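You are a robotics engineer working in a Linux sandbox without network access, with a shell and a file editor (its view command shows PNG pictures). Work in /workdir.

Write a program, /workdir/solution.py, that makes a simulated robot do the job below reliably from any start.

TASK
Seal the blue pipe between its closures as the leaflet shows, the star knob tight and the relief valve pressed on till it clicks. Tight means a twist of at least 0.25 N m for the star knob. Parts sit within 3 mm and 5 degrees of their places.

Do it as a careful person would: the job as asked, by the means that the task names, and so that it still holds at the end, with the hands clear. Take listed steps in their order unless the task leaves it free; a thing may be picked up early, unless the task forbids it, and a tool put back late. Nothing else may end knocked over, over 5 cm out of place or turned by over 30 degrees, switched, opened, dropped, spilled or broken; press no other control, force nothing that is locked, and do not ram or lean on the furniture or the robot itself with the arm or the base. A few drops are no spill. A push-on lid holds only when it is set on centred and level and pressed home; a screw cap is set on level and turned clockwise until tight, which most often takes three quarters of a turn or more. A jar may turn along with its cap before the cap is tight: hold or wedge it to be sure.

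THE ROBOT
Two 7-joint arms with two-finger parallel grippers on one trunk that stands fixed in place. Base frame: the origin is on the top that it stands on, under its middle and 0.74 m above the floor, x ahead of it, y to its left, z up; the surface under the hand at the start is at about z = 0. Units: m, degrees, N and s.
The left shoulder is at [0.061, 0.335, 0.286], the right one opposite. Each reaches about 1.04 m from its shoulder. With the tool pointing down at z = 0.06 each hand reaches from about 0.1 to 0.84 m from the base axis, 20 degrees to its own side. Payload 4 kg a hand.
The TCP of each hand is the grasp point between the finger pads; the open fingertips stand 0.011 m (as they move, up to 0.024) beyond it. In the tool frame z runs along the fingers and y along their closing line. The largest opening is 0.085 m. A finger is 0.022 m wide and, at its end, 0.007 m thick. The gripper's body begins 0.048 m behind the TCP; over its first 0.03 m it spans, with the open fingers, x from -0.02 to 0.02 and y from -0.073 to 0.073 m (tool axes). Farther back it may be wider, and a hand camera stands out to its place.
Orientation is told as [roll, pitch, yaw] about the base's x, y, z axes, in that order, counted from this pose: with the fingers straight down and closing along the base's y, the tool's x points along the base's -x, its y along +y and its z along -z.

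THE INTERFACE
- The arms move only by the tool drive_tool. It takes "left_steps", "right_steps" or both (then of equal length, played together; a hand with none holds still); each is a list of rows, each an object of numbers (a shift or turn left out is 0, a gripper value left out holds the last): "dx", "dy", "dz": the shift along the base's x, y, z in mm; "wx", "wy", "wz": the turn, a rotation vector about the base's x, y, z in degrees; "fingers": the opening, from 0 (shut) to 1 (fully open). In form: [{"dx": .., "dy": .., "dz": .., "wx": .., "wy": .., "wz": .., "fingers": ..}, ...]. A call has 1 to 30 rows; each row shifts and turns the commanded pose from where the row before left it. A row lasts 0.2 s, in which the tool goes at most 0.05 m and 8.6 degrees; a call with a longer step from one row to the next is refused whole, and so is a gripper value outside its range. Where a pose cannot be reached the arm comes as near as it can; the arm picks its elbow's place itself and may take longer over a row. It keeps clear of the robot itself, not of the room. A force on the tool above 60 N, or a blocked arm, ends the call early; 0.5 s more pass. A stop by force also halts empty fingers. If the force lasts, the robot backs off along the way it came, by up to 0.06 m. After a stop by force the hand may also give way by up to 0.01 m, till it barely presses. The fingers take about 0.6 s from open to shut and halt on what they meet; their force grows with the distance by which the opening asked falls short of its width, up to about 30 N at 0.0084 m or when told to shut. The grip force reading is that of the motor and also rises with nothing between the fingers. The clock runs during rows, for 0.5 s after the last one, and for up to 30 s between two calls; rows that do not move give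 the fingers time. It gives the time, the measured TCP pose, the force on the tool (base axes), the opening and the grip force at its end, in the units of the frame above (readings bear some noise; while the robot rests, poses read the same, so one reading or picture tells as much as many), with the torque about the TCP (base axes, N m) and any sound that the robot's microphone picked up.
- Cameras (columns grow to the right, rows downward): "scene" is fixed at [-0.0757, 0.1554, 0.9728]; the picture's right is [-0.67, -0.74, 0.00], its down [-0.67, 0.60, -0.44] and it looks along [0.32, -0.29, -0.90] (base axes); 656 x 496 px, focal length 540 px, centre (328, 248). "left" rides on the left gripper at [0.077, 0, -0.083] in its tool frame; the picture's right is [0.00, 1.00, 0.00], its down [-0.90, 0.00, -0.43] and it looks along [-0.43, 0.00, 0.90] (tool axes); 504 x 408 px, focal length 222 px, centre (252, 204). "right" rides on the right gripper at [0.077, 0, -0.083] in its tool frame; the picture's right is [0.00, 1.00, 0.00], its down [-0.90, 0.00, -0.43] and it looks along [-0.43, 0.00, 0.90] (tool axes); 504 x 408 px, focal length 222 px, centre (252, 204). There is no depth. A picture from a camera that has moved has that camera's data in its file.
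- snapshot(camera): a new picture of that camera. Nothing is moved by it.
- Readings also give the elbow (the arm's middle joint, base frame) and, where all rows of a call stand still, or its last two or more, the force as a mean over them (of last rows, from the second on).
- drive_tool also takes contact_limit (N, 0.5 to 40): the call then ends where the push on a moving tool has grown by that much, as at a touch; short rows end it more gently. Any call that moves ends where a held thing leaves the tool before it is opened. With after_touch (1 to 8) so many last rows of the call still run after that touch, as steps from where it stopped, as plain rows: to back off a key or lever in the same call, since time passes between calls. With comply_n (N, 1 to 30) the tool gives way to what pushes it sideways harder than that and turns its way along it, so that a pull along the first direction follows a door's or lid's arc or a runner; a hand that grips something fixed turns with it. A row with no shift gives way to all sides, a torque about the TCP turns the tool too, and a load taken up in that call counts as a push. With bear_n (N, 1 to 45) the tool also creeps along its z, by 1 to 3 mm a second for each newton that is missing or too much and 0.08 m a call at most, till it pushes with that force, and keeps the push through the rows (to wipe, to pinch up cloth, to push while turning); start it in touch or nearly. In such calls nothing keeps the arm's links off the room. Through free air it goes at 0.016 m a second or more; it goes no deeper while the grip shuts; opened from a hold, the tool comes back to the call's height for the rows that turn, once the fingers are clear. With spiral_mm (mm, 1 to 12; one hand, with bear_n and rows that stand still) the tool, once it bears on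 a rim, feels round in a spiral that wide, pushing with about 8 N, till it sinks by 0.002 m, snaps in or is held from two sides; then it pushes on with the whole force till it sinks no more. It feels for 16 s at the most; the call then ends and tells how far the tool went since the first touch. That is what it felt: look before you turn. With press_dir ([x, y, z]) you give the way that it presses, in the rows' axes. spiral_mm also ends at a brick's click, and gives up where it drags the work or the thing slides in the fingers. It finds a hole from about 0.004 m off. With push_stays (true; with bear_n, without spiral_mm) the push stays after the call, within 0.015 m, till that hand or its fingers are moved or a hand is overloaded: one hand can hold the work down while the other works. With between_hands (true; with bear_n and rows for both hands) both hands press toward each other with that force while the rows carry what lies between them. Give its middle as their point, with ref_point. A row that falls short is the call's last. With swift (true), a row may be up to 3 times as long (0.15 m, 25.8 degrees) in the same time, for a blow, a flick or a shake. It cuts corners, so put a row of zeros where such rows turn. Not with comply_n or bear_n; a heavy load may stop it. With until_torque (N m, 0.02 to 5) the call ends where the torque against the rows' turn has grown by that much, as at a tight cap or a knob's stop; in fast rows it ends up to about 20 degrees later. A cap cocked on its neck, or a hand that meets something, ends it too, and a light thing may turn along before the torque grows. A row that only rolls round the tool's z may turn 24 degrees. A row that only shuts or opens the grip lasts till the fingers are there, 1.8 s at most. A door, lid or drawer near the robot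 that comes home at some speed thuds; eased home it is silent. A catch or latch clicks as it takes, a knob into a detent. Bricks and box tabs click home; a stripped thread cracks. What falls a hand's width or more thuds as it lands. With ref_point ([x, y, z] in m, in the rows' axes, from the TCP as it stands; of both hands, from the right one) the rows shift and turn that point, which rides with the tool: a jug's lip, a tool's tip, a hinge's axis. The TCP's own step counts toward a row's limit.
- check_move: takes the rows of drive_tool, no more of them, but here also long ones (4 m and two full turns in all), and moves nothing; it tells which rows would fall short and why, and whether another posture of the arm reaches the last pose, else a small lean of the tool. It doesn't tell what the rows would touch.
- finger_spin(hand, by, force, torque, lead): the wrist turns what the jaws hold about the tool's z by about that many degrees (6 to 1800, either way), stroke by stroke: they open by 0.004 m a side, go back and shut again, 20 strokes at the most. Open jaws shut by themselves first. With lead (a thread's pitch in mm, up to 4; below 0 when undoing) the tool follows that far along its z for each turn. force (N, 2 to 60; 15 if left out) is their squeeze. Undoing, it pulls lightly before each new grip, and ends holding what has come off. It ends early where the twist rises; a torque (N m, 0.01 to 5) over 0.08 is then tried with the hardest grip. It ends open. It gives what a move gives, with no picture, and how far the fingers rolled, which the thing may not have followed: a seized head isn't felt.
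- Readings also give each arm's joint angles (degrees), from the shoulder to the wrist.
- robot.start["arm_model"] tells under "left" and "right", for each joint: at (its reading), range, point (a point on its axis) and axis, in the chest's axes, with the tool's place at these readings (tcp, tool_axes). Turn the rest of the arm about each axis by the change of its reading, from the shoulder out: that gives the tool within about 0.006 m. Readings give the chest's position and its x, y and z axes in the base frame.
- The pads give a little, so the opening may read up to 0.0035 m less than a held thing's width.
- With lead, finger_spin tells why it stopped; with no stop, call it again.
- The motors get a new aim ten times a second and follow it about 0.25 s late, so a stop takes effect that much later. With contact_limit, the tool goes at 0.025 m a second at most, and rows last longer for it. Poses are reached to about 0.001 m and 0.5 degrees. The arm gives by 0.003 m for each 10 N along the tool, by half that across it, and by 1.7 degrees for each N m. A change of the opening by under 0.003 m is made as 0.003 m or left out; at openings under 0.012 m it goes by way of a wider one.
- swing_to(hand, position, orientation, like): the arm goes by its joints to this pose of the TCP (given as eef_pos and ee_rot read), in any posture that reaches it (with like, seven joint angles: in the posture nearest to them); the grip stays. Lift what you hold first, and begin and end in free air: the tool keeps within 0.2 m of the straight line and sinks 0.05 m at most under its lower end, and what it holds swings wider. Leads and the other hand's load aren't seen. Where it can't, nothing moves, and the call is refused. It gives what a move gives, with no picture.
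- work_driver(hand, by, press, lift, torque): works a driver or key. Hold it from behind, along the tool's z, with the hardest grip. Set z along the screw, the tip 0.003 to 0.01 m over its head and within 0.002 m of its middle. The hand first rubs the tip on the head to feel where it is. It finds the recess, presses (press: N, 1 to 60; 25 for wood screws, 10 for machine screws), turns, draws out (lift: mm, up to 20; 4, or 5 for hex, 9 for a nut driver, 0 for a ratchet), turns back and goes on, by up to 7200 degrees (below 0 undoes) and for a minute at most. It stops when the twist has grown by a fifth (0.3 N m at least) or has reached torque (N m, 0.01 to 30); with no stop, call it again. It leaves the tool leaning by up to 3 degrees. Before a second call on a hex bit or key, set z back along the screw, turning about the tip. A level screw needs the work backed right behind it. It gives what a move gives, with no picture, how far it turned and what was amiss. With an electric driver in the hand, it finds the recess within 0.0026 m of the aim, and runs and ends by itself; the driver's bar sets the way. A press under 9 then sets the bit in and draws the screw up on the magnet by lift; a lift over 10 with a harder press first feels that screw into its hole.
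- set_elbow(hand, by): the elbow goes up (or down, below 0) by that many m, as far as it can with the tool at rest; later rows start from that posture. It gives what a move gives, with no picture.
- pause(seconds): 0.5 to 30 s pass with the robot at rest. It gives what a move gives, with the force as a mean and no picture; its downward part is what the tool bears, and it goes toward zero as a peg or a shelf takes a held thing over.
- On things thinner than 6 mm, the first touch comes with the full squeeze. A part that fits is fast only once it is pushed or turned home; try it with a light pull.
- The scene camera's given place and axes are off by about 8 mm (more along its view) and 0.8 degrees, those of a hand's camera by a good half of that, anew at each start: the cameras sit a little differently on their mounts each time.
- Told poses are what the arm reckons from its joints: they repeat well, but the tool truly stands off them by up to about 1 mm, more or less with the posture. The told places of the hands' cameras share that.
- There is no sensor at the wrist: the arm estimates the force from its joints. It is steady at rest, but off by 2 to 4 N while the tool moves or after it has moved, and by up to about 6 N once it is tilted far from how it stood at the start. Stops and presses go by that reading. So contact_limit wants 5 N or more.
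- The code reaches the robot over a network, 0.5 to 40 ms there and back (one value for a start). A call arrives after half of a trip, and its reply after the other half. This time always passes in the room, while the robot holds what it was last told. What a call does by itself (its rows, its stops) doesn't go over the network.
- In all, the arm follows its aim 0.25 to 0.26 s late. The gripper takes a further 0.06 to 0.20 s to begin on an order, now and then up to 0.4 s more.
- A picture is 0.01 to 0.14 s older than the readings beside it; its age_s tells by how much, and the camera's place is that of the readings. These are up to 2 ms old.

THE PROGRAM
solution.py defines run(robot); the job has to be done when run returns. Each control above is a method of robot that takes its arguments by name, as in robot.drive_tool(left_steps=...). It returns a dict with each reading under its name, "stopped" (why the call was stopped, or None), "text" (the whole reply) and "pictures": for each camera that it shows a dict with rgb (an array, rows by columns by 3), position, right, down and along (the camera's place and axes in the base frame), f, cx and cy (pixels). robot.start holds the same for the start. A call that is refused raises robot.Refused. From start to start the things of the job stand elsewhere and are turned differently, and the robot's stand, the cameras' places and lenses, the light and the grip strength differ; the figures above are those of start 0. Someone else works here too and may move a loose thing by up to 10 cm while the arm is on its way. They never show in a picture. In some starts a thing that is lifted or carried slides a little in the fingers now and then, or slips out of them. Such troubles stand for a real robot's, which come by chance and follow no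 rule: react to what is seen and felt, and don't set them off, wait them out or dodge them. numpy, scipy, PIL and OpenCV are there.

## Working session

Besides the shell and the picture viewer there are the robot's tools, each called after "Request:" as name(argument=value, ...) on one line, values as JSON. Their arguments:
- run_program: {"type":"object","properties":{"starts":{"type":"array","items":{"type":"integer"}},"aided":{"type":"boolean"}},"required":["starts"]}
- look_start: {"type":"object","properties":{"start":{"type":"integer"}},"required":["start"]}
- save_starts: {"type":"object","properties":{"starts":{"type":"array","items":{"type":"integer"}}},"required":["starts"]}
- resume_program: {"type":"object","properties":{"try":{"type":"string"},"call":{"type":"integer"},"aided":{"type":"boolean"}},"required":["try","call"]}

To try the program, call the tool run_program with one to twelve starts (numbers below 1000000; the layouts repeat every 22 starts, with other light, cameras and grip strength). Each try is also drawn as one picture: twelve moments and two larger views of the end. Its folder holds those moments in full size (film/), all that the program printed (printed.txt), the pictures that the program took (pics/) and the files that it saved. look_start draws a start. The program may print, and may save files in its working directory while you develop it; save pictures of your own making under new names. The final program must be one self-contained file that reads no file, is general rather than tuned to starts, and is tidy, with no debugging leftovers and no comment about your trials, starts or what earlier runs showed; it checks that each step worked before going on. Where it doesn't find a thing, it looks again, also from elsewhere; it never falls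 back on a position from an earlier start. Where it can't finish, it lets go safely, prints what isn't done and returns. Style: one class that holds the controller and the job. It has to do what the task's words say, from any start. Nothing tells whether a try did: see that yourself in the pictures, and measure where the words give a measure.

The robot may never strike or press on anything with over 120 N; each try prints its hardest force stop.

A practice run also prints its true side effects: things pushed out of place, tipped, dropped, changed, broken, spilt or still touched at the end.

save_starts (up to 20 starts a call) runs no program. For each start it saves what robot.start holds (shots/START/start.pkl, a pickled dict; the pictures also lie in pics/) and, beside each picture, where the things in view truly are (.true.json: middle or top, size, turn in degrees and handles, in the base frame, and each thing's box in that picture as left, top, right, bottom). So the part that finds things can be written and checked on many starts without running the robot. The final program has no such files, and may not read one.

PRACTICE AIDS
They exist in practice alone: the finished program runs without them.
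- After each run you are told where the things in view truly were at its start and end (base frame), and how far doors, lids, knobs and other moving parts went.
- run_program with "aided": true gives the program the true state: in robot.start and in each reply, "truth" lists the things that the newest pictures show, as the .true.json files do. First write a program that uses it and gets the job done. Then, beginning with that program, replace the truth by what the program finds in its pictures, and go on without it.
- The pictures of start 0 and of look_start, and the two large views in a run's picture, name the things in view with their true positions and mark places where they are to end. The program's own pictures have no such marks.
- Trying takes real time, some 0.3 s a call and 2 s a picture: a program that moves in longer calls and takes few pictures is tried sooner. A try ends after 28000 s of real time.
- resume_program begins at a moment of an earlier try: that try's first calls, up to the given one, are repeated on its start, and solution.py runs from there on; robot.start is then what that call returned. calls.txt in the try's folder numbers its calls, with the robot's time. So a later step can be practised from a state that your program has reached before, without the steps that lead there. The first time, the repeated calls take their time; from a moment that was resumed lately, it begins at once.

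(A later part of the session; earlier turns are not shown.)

Request:
run_program(starts=[133,134,136,137,138,139,140,141,142,143,157,161])

```text
start 133: the program ran to its end; ended at 597 s after 238 calls; force stops 0; side effects: none; picture: runs/062_start133/film.png
truly, at the start (base frame, m): bottom closure middle [0.179, 0.08, 0.094], turned 104.0 degrees; pipe seal middle [0.166, 0.234, 0.008], turned -52.0 degrees; filler core middle [0.267, 0.328, 0.065], turned -75.0 degrees; test pipe middle [0.185, 0.314, 0.06], turned -52.0 degrees; pipe seal middle [0.204, -0.081, 0.008], turned -112.0 degrees; top closure middle [0.126, -0.164, 0.01], turned -18.0 degrees; star knob middle [0.332, -0.086, 0.012], turned -75.0 degrees; relief valve middle [0.246, -0.163, 0.011], turned 29.0 degrees; leaflet middle [0.51, 0.09, 0.133], turned -99.0 degrees; core peg middle [0.267, 0.328, 0.016], turned -75.0 degrees
truly, at the end (base frame, m): bottom closure middle [0.18, 0.08, 0.094], turned 104.0 degrees; pipe seal middle [0.185, 0.058, 0.028], turned -21.0 degrees; test pipe middle [0.186, 0.058, 0.088], turned -37.0 degrees; top closure middle [0.185, 0.058, 0.162], turned -4.0 degrees; star knob middle [0.185, 0.058, 0.183], turned -78.0 degrees; relief valve middle [0.166, 0.136, 0.048], turned 31.0 degrees; leaflet middle [0.51, 0.09, 0.133], turned -99.0 degrees; core peg middle [0.266, 0.328, 0.016], turned -75.0 degrees
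Setback: the filler core slipped out of the hand
The pipe is sealed, the star knob is tight and the relief valve is on.

start 134: the program ran to its end; ended at 559 s after 219 calls; force stops 0; side effects: none; picture: runs/062_start134/film.png
truly, at the start (base frame, m): bottom closure middle [0.209, 0.013, 0.094], turned -110.0 degrees; pipe seal middle [0.029, 0.245, 0.008], turned 88.0 degrees; filler core middle [0.053, 0.139, 0.065], turned -82.0 degrees; test pipe middle [0.163, 0.208, 0.06], turned 48.0 degrees; pipe seal middle [0.079, -0.102, 0.008], turned -110.0 degrees; top closure middle [-0.008, -0.205, 0.01], turned -102.0 degrees; star knob middle [0.242, -0.171, 0.012], turned -91.0 degrees; relief valve middle [0.147, -0.269, 0.02], turned -102.0 degrees; leaflet middle [0.416, -0.059, 0.133], turned -97.0 degrees; reagent bottle middle [0.54, -0.39, 0.078], turned -105.0 degrees; retain box middle [0.54, -0.57, 0.038], turned -93.0 degrees
truly, at the end (base frame, m): bottom closure middle [0.208, 0.013, 0.094], turned -111.0 degrees; pipe seal middle [0.216, 0.034, 0.028], turned -79.0 degrees; test pipe middle [0.216, 0.034, 0.088], turned -28.0 degrees; pipe seal middle [0.215, 0.034, 0.148], turned -78.0 degrees; top closure middle [0.215, 0.034, 0.162], turned 17.0 degrees; star knob middle [0.216, 0.034, 0.183], turned -117.0 degrees; relief valve middle [0.188, -0.041, 0.048], turned 64.0 degrees; core peg middle [0.053, 0.139, 0.016], turned -82.0 degrees
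The pipe is sealed, the star knob is tight and the relief valve is on.

start 136: the program ran to its end; ended at 597 s after 247 calls; force stops 0; side effects: none; picture: runs/062_start136/film.png
truly, at the start (base frame, m): bottom closure middle [0.145, -0.063, 0.094], turned -101.0 degrees; pipe seal middle [0.055, 0.118, 0.008], turned 10.0 degrees; filler core middle [0.265, 0.109, 0.065], turned -69.0 degrees; test pipe middle [0.163, 0.187, 0.06], turned -89.0 degrees; pipe seal middle [0.003, -0.163, 0.008], turned -103.0 degrees; top closure middle [0.165, -0.39, 0.01], turned -113.0 degrees; star knob middle [0.2, -0.26, 0.012], turned 99.0 degrees; relief valve middle [0.355, -0.338, 0.011], turned -138.0 degrees; leaflet middle [0.477, 0.038, 0.133], turned -76.0 degrees; reagent bottle middle [0.59, -0.54, 0.078], turned -105.0 degrees; retain box middle [0.59, -0.72, 0.038], turned -93.0 degrees; core peg middle [0.265, 0.109, 0.016], turned -69.0 degrees
truly, at the end (base frame, m): bottom closure middle [0.145, -0.063, 0.094], turned -101.0 degrees; pipe seal middle [0.149, -0.041, 0.028], turned 31.0 degrees; test pipe middle [0.149, -0.041, 0.088], turned 31.0 degrees; top closure middle [0.15, -0.041, 0.162], turned -82.0 degrees; star knob middle [0.149, -0.041, 0.183], turned 59.0 degrees; relief valve middle [0.134, -0.119, 0.048], turned -43.0 degrees; leaflet middle [0.477, 0.038, 0.133], turned -76.0 degrees; core peg middle [0.265, 0.109, 0.016], turned -69.0 degrees; reagent bottle middle [0.59, -0.54, 0.078], turned -105.0 degrees
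The pipe is sealed, the star knob is tight and the relief valve is on.

start 137: the program ran to its end; ended at 624 s after 274 calls; force stops 0; side effects: none; picture: runs/062_start137/film.png
truly, at the start (base frame, m): bottom closure middle [0.172, 0.024, 0.094], turned -76.0 degrees; pipe seal middle [0.036, 0.15, 0.008], turned -109.0 degrees; filler core middle [0.221, 0.171, 0.065], turned -86.0 degrees; pipe seal middle [0.058, -0.095, 0.008], turned -60.0 degrees; top closure middle [0.011, -0.196, 0.01], turned 5.0 degrees; star knob middle [0.3, -0.117, 0.012], turned -115.0 degrees; relief valve middle [0.136, -0.115, 0.011], turned 151.0 degrees; leaflet middle [0.43, 0.18, 0.133], turned -102.0 degrees; core peg middle [0.221, 0.171, 0.016], turned -86.0 degrees; reagent bottle middle [0.54, -0.39, 0.078], turned -105.0 degrees
truly, at the end (base frame, m): bottom closure middle [0.172, 0.025, 0.094], turned -76.0 degrees; test pipe middle [0.166, 0.047, 0.088], turned -34.0 degrees; top closure middle [0.166, 0.046, 0.162], turned 109.0 degrees; star knob middle [0.167, 0.046, 0.183], turned -162.0 degrees; relief valve middle [0.186, -0.032, 0.048], turned -59.0 degrees; leaflet middle [0.43, 0.18, 0.133], turned -102.0 degrees; reagent bottle middle [0.54, -0.39, 0.078], turned -105.0 degrees; retain box middle [0.54, -0.57, 0.038], turned -93.0 degrees; core peg middle [0.221, 0.171, 0.016], turned -86.0 degrees
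Setback: the relief valve slipped out of the hand
The pipe is sealed, the star knob is tight and the relief valve is on.

start 138: the program ran to its end; ended at 556 s after 223 calls; force stops 0; side effects: none; picture: runs/062_start138/film.png
truly, at the start (base frame, m): bottom closure middle [0.193, 0.079, 0.094], turned -68.0 degrees; pipe seal middle [0.04, 0.133, 0.008], turned 25.0 degrees; filler core middle [0.246, 0.294, 0.065], turned -119.0 degrees; test pipe middle [0.233, 0.401, 0.06], turned 28.0 degrees; pipe seal middle [0.145, -0.093, 0.008], turned -112.0 degrees; top closure middle [0.13, -0.168, 0.01], turned -104.0 degrees; star knob middle [0.242, -0.108, 0.012], turned -99.0 degrees; relief valve middle [0.335, -0.104, 0.011], turned 68.0 degrees; leaflet middle [0.471, 0.124, 0.133], turned -89.0 degrees; core peg middle [0.246, 0.294, 0.016], turned -119.0 degrees; reagent bottle middle [0.59, -0.34, 0.078], turned -105.0 degrees
truly, at the end (base frame, m): bottom closure middle [0.194, 0.081, 0.094], turned -66.0 degrees; test pipe middle [0.185, 0.101, 0.088], turned 74.0 degrees; top closure middle [0.186, 0.102, 0.162], turned -87.0 degrees; star knob middle [0.185, 0.101, 0.183], turned -123.0 degrees; relief valve middle [0.218, 0.028, 0.048], turned -45.0 degrees; leaflet middle [0.471, 0.124, 0.133], turned -89.0 degrees; core peg middle [0.246, 0.294, 0.016], turned -119.0 degrees; reagent bottle middle [0.59, -0.34, 0.078], turned -105.0 degrees
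The pipe is sealed, the star knob is tight and the relief valve is on.

start 139: the program ran to its end; ended at 637 s after 279 calls; force stops 0; side effects: none; picture: runs/062_start139/film.png
truly, at the start (base frame, m): bottom closure middle [0.157, -0.199, 0.094], turned -91.0 degrees; pipe seal middle [0.042, -0.111, 0.008], turned -60.0 degrees; filler core middle [0.191, 0.059, 0.065], turned -129.0 degrees; test pipe middle [0.174, -0.045, 0.06], turned 45.0 degrees; pipe seal middle [0.008, -0.227, 0.008], turned -100.0 degrees; top closure middle [0.059, -0.438, 0.01], turned -87.0 degrees; star knob middle [0.269, -0.273, 0.012], turned -147.0 degrees; relief valve middle [0.198, -0.394, 0.011], turned -70.0 degrees; reagent bottle middle [0.54, -0.59, 0.078], turned -105.0 degrees; leaflet middle [0.464, -0.266, 0.133], turned -102.0 degrees; core peg middle [0.191, 0.059, 0.016], turned -129.0 degrees; retain box middle [0.54, -0.77, 0.038], turned -93.0 degrees
truly, at the end (base frame, m): bottom closure middle [0.157, -0.199, 0.094], turned -91.0 degrees; pipe seal middle [0.157, -0.177, 0.028], turned -44.0 degrees; test pipe middle [0.158, -0.176, 0.088], turned 30.0 degrees; top closure middle [0.158, -0.177, 0.162], turned 18.0 degrees; star knob middle [0.158, -0.177, 0.183], turned 180.0 degrees; relief valve middle [0.157, -0.257, 0.048], turned 17.0 degrees; reagent bottle middle [0.54, -0.59, 0.078], turned -105.0 degrees; leaflet middle [0.464, -0.266, 0.133], turned -102.0 degrees; core peg middle [0.191, 0.059, 0.016], turned -129.0 degrees
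Setback: something is in the way of the left hand
Setback: there is no free way for the left arm
Setback: stopped (right hand): the held thing left the tool; the commanded pose is now the measured one
Setback: the relief valve is not where it was
The pipe is sealed, the star knob is tight and the relief valve is on.

start 140: the program ran to its end; ended at 564 s after 225 calls; force stops 0; side effects: none; picture: runs/062_start140/film.png
truly, at the start (base frame, m): bottom closure middle [0.265, -0.132, 0.094], turned -154.0 degrees; pipe seal middle [0.223, 0.007, 0.008], turned 155.0 degrees; filler core middle [0.14, 0.079, 0.065], turned -103.0 degrees; test pipe middle [0.089, 0.216, 0.06], turned -115.0 degrees; pipe seal middle [0.039, -0.196, 0.008], turned -97.0 degrees; top closure middle [0.182, -0.377, 0.01], turned -54.0 degrees; star knob middle [0.263, -0.258, 0.012], turned -111.0 degrees; relief valve middle [0.179, -0.262, 0.02], turned -86.0 degrees; leaflet middle [0.482, -0.092, 0.133], turned -87.0 degrees; reagent bottle middle [0.59, -0.54, 0.078], turned -105.0 degrees; retain box middle [0.59, -0.72, 0.038], turned -93.0 degrees
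truly, at the end (base frame, m): bottom closure middle [0.265, -0.131, 0.094], turned -154.0 degrees; pipe seal middle [0.285, -0.122, 0.028], turned -167.0 degrees; test pipe middle [0.285, -0.122, 0.088], turned 80.0 degrees; pipe seal middle [0.285, -0.122, 0.148], turned -83.0 degrees; top closure middle [0.285, -0.122, 0.162], turned -53.0 degrees; star knob middle [0.285, -0.122, 0.183], turned -137.0 degrees; relief valve middle [0.213, -0.157, 0.048], turned 60.0 degrees; core peg middle [0.14, 0.079, 0.016], turned -103.0 degrees; leaflet middle [0.482, -0.092, 0.133], turned -87.0 degrees
The pipe is sealed, the star knob is tight and the relief valve is on.

start 141: the program ran to its end; ended at 520 s after 216 calls; force stops 0; side effects: none; picture: runs/062_start141/film.png
truly, at the start (base frame, m): bottom closure middle [0.201, -0.037, 0.094], turned -73.0 degrees; pipe seal middle [0.146, 0.215, 0.008], turned -68.0 degrees; filler core middle [0.275, 0.179, 0.065], turned -82.0 degrees; test pipe middle [0.168, 0.318, 0.06], turned -110.0 degrees; pipe seal middle [0.085, -0.16, 0.008], turned -77.0 degrees; top closure middle [0.165, -0.265, 0.01], turned -115.0 degrees; star knob middle [0.183, -0.167, 0.012], turned -65.0 degrees; relief valve middle [0.329, -0.145, 0.011], turned 148.0 degrees; leaflet middle [0.491, 0.04, 0.133], turned -96.0 degrees; reagent bottle middle [0.59, -0.44, 0.078], turned -105.0 degrees; core peg middle [0.275, 0.179, 0.016], turned -82.0 degrees
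truly, at the end (base frame, m): bottom closure middle [0.201, -0.037, 0.094], turned -73.0 degrees; pipe seal middle [0.194, -0.017, 0.028], turned 6.0 degrees; test pipe middle [0.195, -0.017, 0.088], turned -65.0 degrees; top closure middle [0.195, -0.016, 0.162], turned -145.0 degrees; star knob middle [0.194, -0.016, 0.183], turned -89.0 degrees; relief valve middle [0.217, -0.093, 0.048], turned -46.0 degrees; leaflet middle [0.491, 0.04, 0.133], turned -96.0 degrees; core peg middle [0.275, 0.179, 0.016], turned -82.0 degrees; reagent bottle middle [0.59, -0.44, 0.078], turned -105.0 degrees
The pipe is sealed, the star knob is tight and the relief valve is on.

start 142: the program ran to its end; ended at 598 s after 261 calls; force stops 0; side effects: none; picture: runs/062_start142/film.png
truly, at the start (base frame, m): bottom closure middle [0.274, -0.294, 0.094], turned 7.0 degrees; pipe seal middle [0.122, -0.256, 0.008], turned -41.0 degrees; filler core middle [0.281, -0.09, 0.065], turned -51.0 degrees; test pipe middle [0.045, -0.168, 0.06], turned 35.0 degrees; pipe seal middle [0.295, -0.475, 0.008], turned -62.0 degrees; top closure middle [0.399, -0.545, 0.01], turned -73.0 degrees; star knob middle [0.475, -0.302, 0.012], turned -58.0 degrees; relief valve middle [0.382, -0.394, 0.02], turned -33.0 degrees; leaflet middle [0.587, -0.17, 0.133], turned -39.0 degrees; core peg middle [0.281, -0.09, 0.016], turned -51.0 degrees
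truly, at the end (base frame, m): bottom closure middle [0.274, -0.294, 0.094], turned 7.0 degrees; pipe seal middle [0.253, -0.297, 0.028], turned -38.0 degrees; filler core middle [0.252, -0.296, 0.077], turned -34.0 degrees; test pipe middle [0.253, -0.296, 0.088], turned 65.0 degrees; top closure middle [0.253, -0.296, 0.162], turned -88.0 degrees; star knob middle [0.252, -0.297, 0.183], turned -87.0 degrees; relief valve middle [0.332, -0.288, 0.048], turned -37.0 degrees
Setback: the relief valve slipped out of the hand
Setback: the relief valve slipped out of the hand
The pipe is sealed, the star knob is tight and the relief valve is on.

start 143: the program ran to its end; ended at 860 s after 418 calls; force stops 0; side effects: none; picture: runs/062_start143/film.png
truly, at the start (base frame, m): bottom closure middle [0.19, -0.122, 0.094], turned -115.0 degrees; pipe seal middle [0.047, -0.105, 0.008], turned -98.0 degrees; filler core middle [0.092, 0.066, 0.065], turned -95.0 degrees; test pipe middle [-0.01, 0.1, 0.06], turned -163.0 degrees; pipe seal middle [0.149, -0.288, 0.008], turned -120.0 degrees; star knob middle [0.174, -0.368, 0.012], turned -85.0 degrees; relief valve middle [0.178, -0.455, 0.011], turned 29.0 degrees; leaflet middle [0.401, -0.188, 0.133], turned -95.0 degrees; reagent bottle middle [0.54, -0.59, 0.078], turned -105.0 degrees; retain box middle [0.54, -0.77, 0.038], turned -93.0 degrees
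truly, at the end (base frame, m): bottom closure middle [0.19, -0.122, 0.094], turned -115.0 degrees; pipe seal middle [0.2, -0.102, 0.028], turned -23.0 degrees; test pipe middle [0.2, -0.103, 0.088], turned -174.0 degrees; top closure middle [0.2, -0.102, 0.162], turned -48.0 degrees; star knob middle [0.2, -0.102, 0.183], turned 88.0 degrees; relief valve middle [0.166, -0.174, 0.048], turned -15.0 degrees; core peg middle [0.092, 0.066, 0.016], turned -95.0 degrees; leaflet middle [0.401, -0.188, 0.133], turned -95.0 degrees
Setback: the seal slipped out of the hand
Setback: the pipe slipped out of the hand
Setback: the relief valve does not go into its place
Setback: the relief valve slipped out of the hand
The pipe is sealed, the star knob is tight and the relief valve is on.

start 157: the program ran to its end; ended at 559 s after 229 calls; force stops 0; side effects: none; picture: runs/062_start157/film.png
truly, at the start (base frame, m): bottom closure middle [0.27, -0.331, 0.094], turned 102.0 degrees; pipe seal middle [0.142, -0.236, 0.008], turned -107.0 degrees; filler core middle [0.175, -0.117, 0.065], turned -59.0 degrees; test pipe middle [0.059, -0.143, 0.06], turned -29.0 degrees; pipe seal middle [0.36, -0.502, 0.008], turned -64.0 degrees; top closure middle [0.417, -0.557, 0.01], turned -21.0 degrees; star knob middle [0.426, -0.392, 0.012], turned -25.0 degrees; relief valve middle [0.439, -0.47, 0.011], turned 23.0 degrees; leaflet middle [0.431, -0.103, 0.133], turned -35.0 degrees; core peg middle [0.175, -0.117, 0.016], turned -59.0 degrees
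truly, at the end (base frame, m): bottom closure middle [0.27, -0.33, 0.094], turned 102.0 degrees; pipe seal middle [0.275, -0.351, 0.028], turned -68.0 degrees; test pipe middle [0.275, -0.351, 0.088], turned 31.0 degrees; pipe seal middle [0.275, -0.351, 0.148], turned -49.0 degrees; top closure middle [0.275, -0.352, 0.162], turned -78.0 degrees; star knob middle [0.275, -0.352, 0.183], turned -59.0 degrees; relief valve middle [0.258, -0.274, 0.048], turned 104.0 degrees; core peg middle [0.175, -0.117, 0.016], turned -59.0 degrees; leaflet middle [0.431, -0.103, 0.133], turned -35.0 degrees
Setback: the seal slipped out of the hand
The pipe is sealed, the star knob is tight and the relief valve is on.

start 161: the program ran to its end; ended at 553 s after 217 calls; force stops 0; side effects: none; picture: runs/062_start161/film.png
truly, at the start (base frame, m): bottom closure middle [0.157, -0.199, 0.094], turned -91.0 degrees; pipe seal middle [0.042, -0.111, 0.008], turned -60.0 degrees; filler core middle [0.191, 0.059, 0.065], turned -129.0 degrees; test pipe middle [0.174, -0.045, 0.06], turned 45.0 degrees; pipe seal middle [0.008, -0.227, 0.008], turned -100.0 degrees; top closure middle [0.059, -0.438, 0.01], turned -87.0 degrees; star knob middle [0.269, -0.273, 0.012], turned -147.0 degrees; relief valve middle [0.198, -0.394, 0.011], turned -70.0 degrees; reagent bottle middle [0.54, -0.59, 0.078], turned -105.0 degrees; retain box middle [0.54, -0.77, 0.038], turned -93.0 degrees; leaflet middle [0.464, -0.266, 0.133], turned -102.0 degrees; core peg middle [0.191, 0.059, 0.016], turned -129.0 degrees
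truly, at the end (base frame, m): bottom closure middle [0.158, -0.199, 0.094], turned -91.0 degrees; pipe seal middle [0.158, -0.177, 0.028], turned -43.0 degrees; test pipe middle [0.158, -0.176, 0.088], turned 30.0 degrees; top closure middle [0.158, -0.177, 0.162], turned 18.0 degrees; star knob middle [0.158, -0.177, 0.183], turned -178.0 degrees; relief valve middle [0.157, -0.257, 0.048], turned -15.0 degrees; leaflet middle [0.464, -0.266, 0.133], turned -102.0 degrees; reagent bottle middle [0.54, -0.59, 0.078], turned -105.0 degrees; core peg middle [0.191, 0.059, 0.016], turned -129.0 degrees
The pipe is sealed, the star knob is tight and the relief valve is on.
```

```bash
cd /workdir; python3 - <<'EOF'
import cv2,glob,numpy as np
T=[]
for r in sorted(glob.glob('/workdir/runs/062_*')):
    fs=[f for f in sorted(glob.glob(r+'/pics/*.png')) if 'scene' not in f]
    im=cv2.resize(cv2.imread(fs[-1]),(378,306),interpolation=cv2.INTER_AREA); im=(255*(im/255.)**.8).astype(np.uint8)
    cv2.putText(im,r[-3:],(4,16),0,.6,(0,255,0),2); T.append(im)
cv2.imwrite('/tmp/w.png',np.vstack([np.hstack(T[i:i+4]) for i in range(0,12,4)]))
EOF
cmp solution.py runs/062_start139/solution.py && echo same
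```

```text
same
```

View /tmp/w.png

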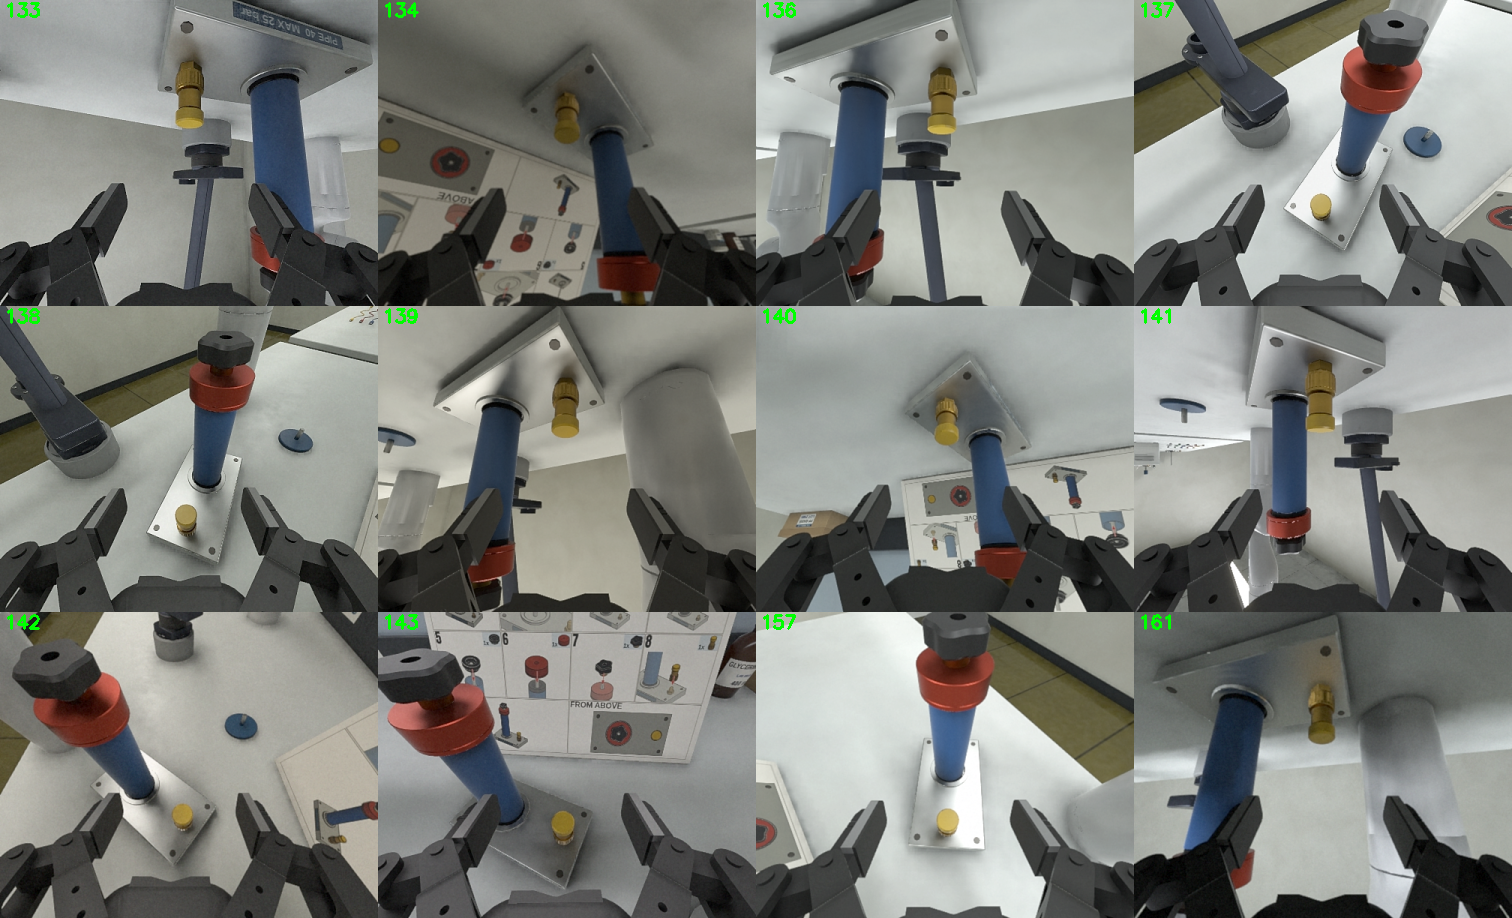

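View /workdir/runs/062_start139/film.png

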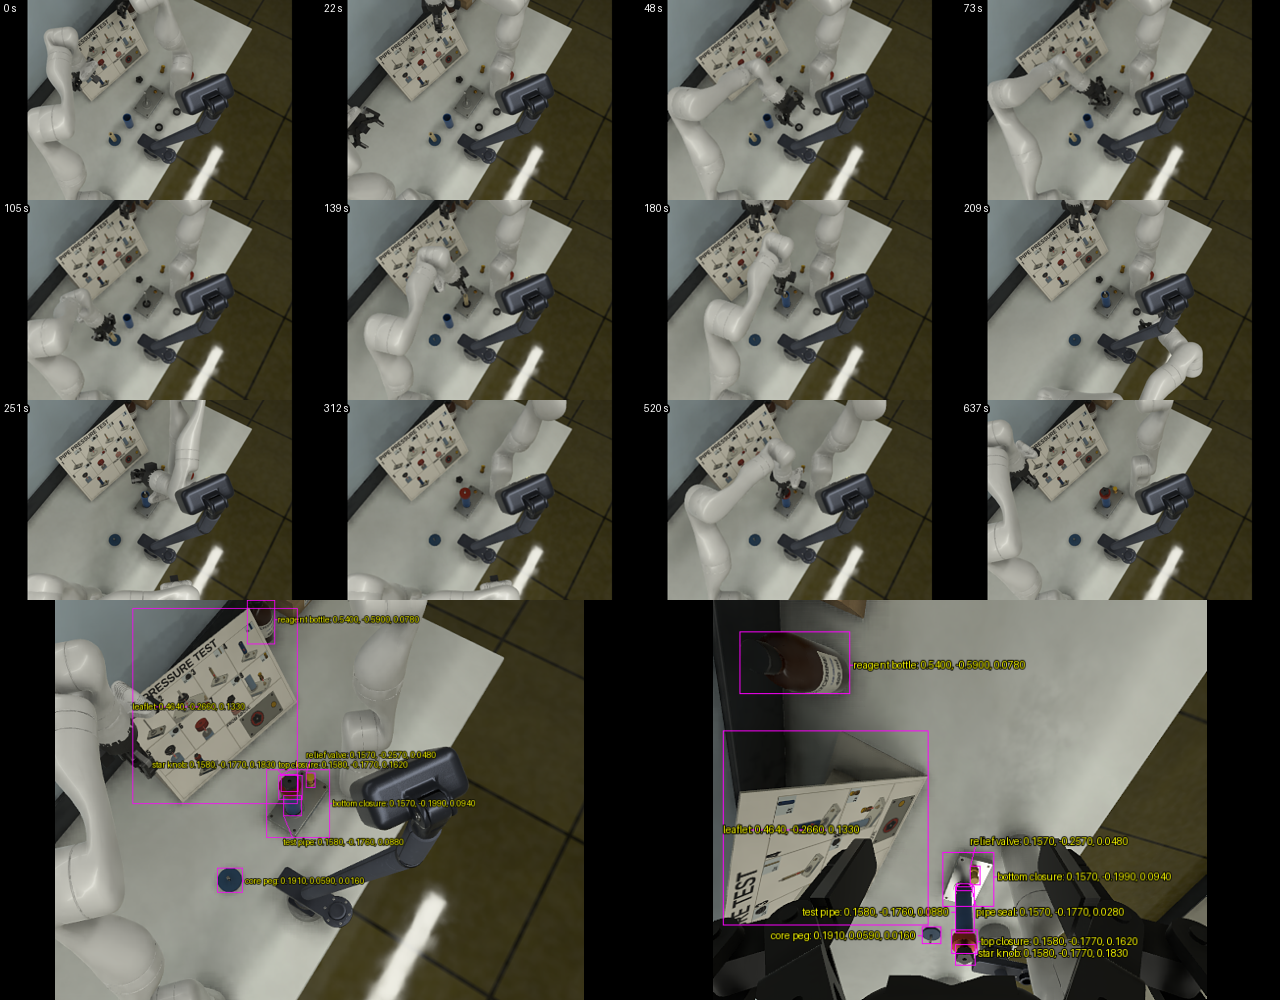

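```bash
cd /workdir && cmp solution.py /tmp/solution_062.py && echo "identical to the tested file" && python3 -m py_compile solution.py && wc -l solution.py && grep -nE "open\(|pickle|np\.load|imread|imwrite|truth" solution.py; grep -nE "^class |^def " solution.py
```

```text
identical to the tested file
1945 solution.py
16:class Bag:
23:class Setback(Exception):
27:class NoWay(Setback):
37:def unit(vectors):
41:def turned(yaw, pitch=0.0, roll=0.0):
45:def heading(vector):
49:def angle_between(one, other):
53:def levelled(axis, rotation):
59:def from_segment(points, start, end):
65:def lathe(*profile, x=0.0, y=0.0, sides=36):
72:def block(xs, ys, zs):
76:def body(colour, *pieces, kind="solid"):
81:def drum(centre, axis, radius, length):
91:def wedge(pose, faces):
120:def pointing(yaw, tilt, roll=0.0):
125:def fingertip(width):
130:def toe(rotation, half_width):
135:def hand_balls(width):
150:def hand_pieces(width):
160:def part(name, colour, radius, length, *pieces, bore=(), pitches=(0, 90), usual=1, spins=(0,), count=1, alike=False,
243:def task(name, kind, post, foot, width, low, deep=0, proud=0, play=0, sunk=0, catches=False, flipped=False, force=10,
267:def inverted(step):
274:def lies(turn):
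279:def hold_for(step, hand, slant, lying=False):
296:def stances(thing, top, slant):
307:def righted(hold, goal, rotation):
313:def pushing(start, shift, run_up, cost):
319:def pressing(starts, shift, cost):
325:def bulk(thing, margin=0.0):
330:def on_spot(kind, spot, turn):
343:def balanced(rgb):
356:def likeness(rgb, colour):
368:def project(view, points):
373:def at_height(view, pixel, height):
379:def sample(image, pixels, mode=cv2.INTER_LINEAR):
385:def cover(view, pieces, farthest=np.inf):
399:def visible(view, points):
405:def blobs(view, colour, free):
414:def centroid(polygon):
419:def outline(view, shape, centre, turn):
445:def edges(view, colour, pixels, normals, reach):
468:def fit(view, bodies, centre, turn, spread, frame=np.eye(3), reaches=(5, 3, 2), floor=-np.inf):
502:def spotted(view, marks, centres, yaws):
513:def match(view, marks, random):
535:def averaged(new, old):
544:def on_plate(plate, point):
549:def sunk_in(plate, thing):
555:def resting(view, kind, blob, turn, floor=None):
571:def rests(view, kind, blob):
589:def uncertainty(view, point):
595:def ring_shows(view, thing):
605:def beyond_edge(view, point):
611:def measure(view, thing):
634:def same_rest(one, other):
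641:def same_spot(one, other):
647:def recognise(view, blob, kinds):
662:class PipeTestJob:
1944:def run(robot):
```

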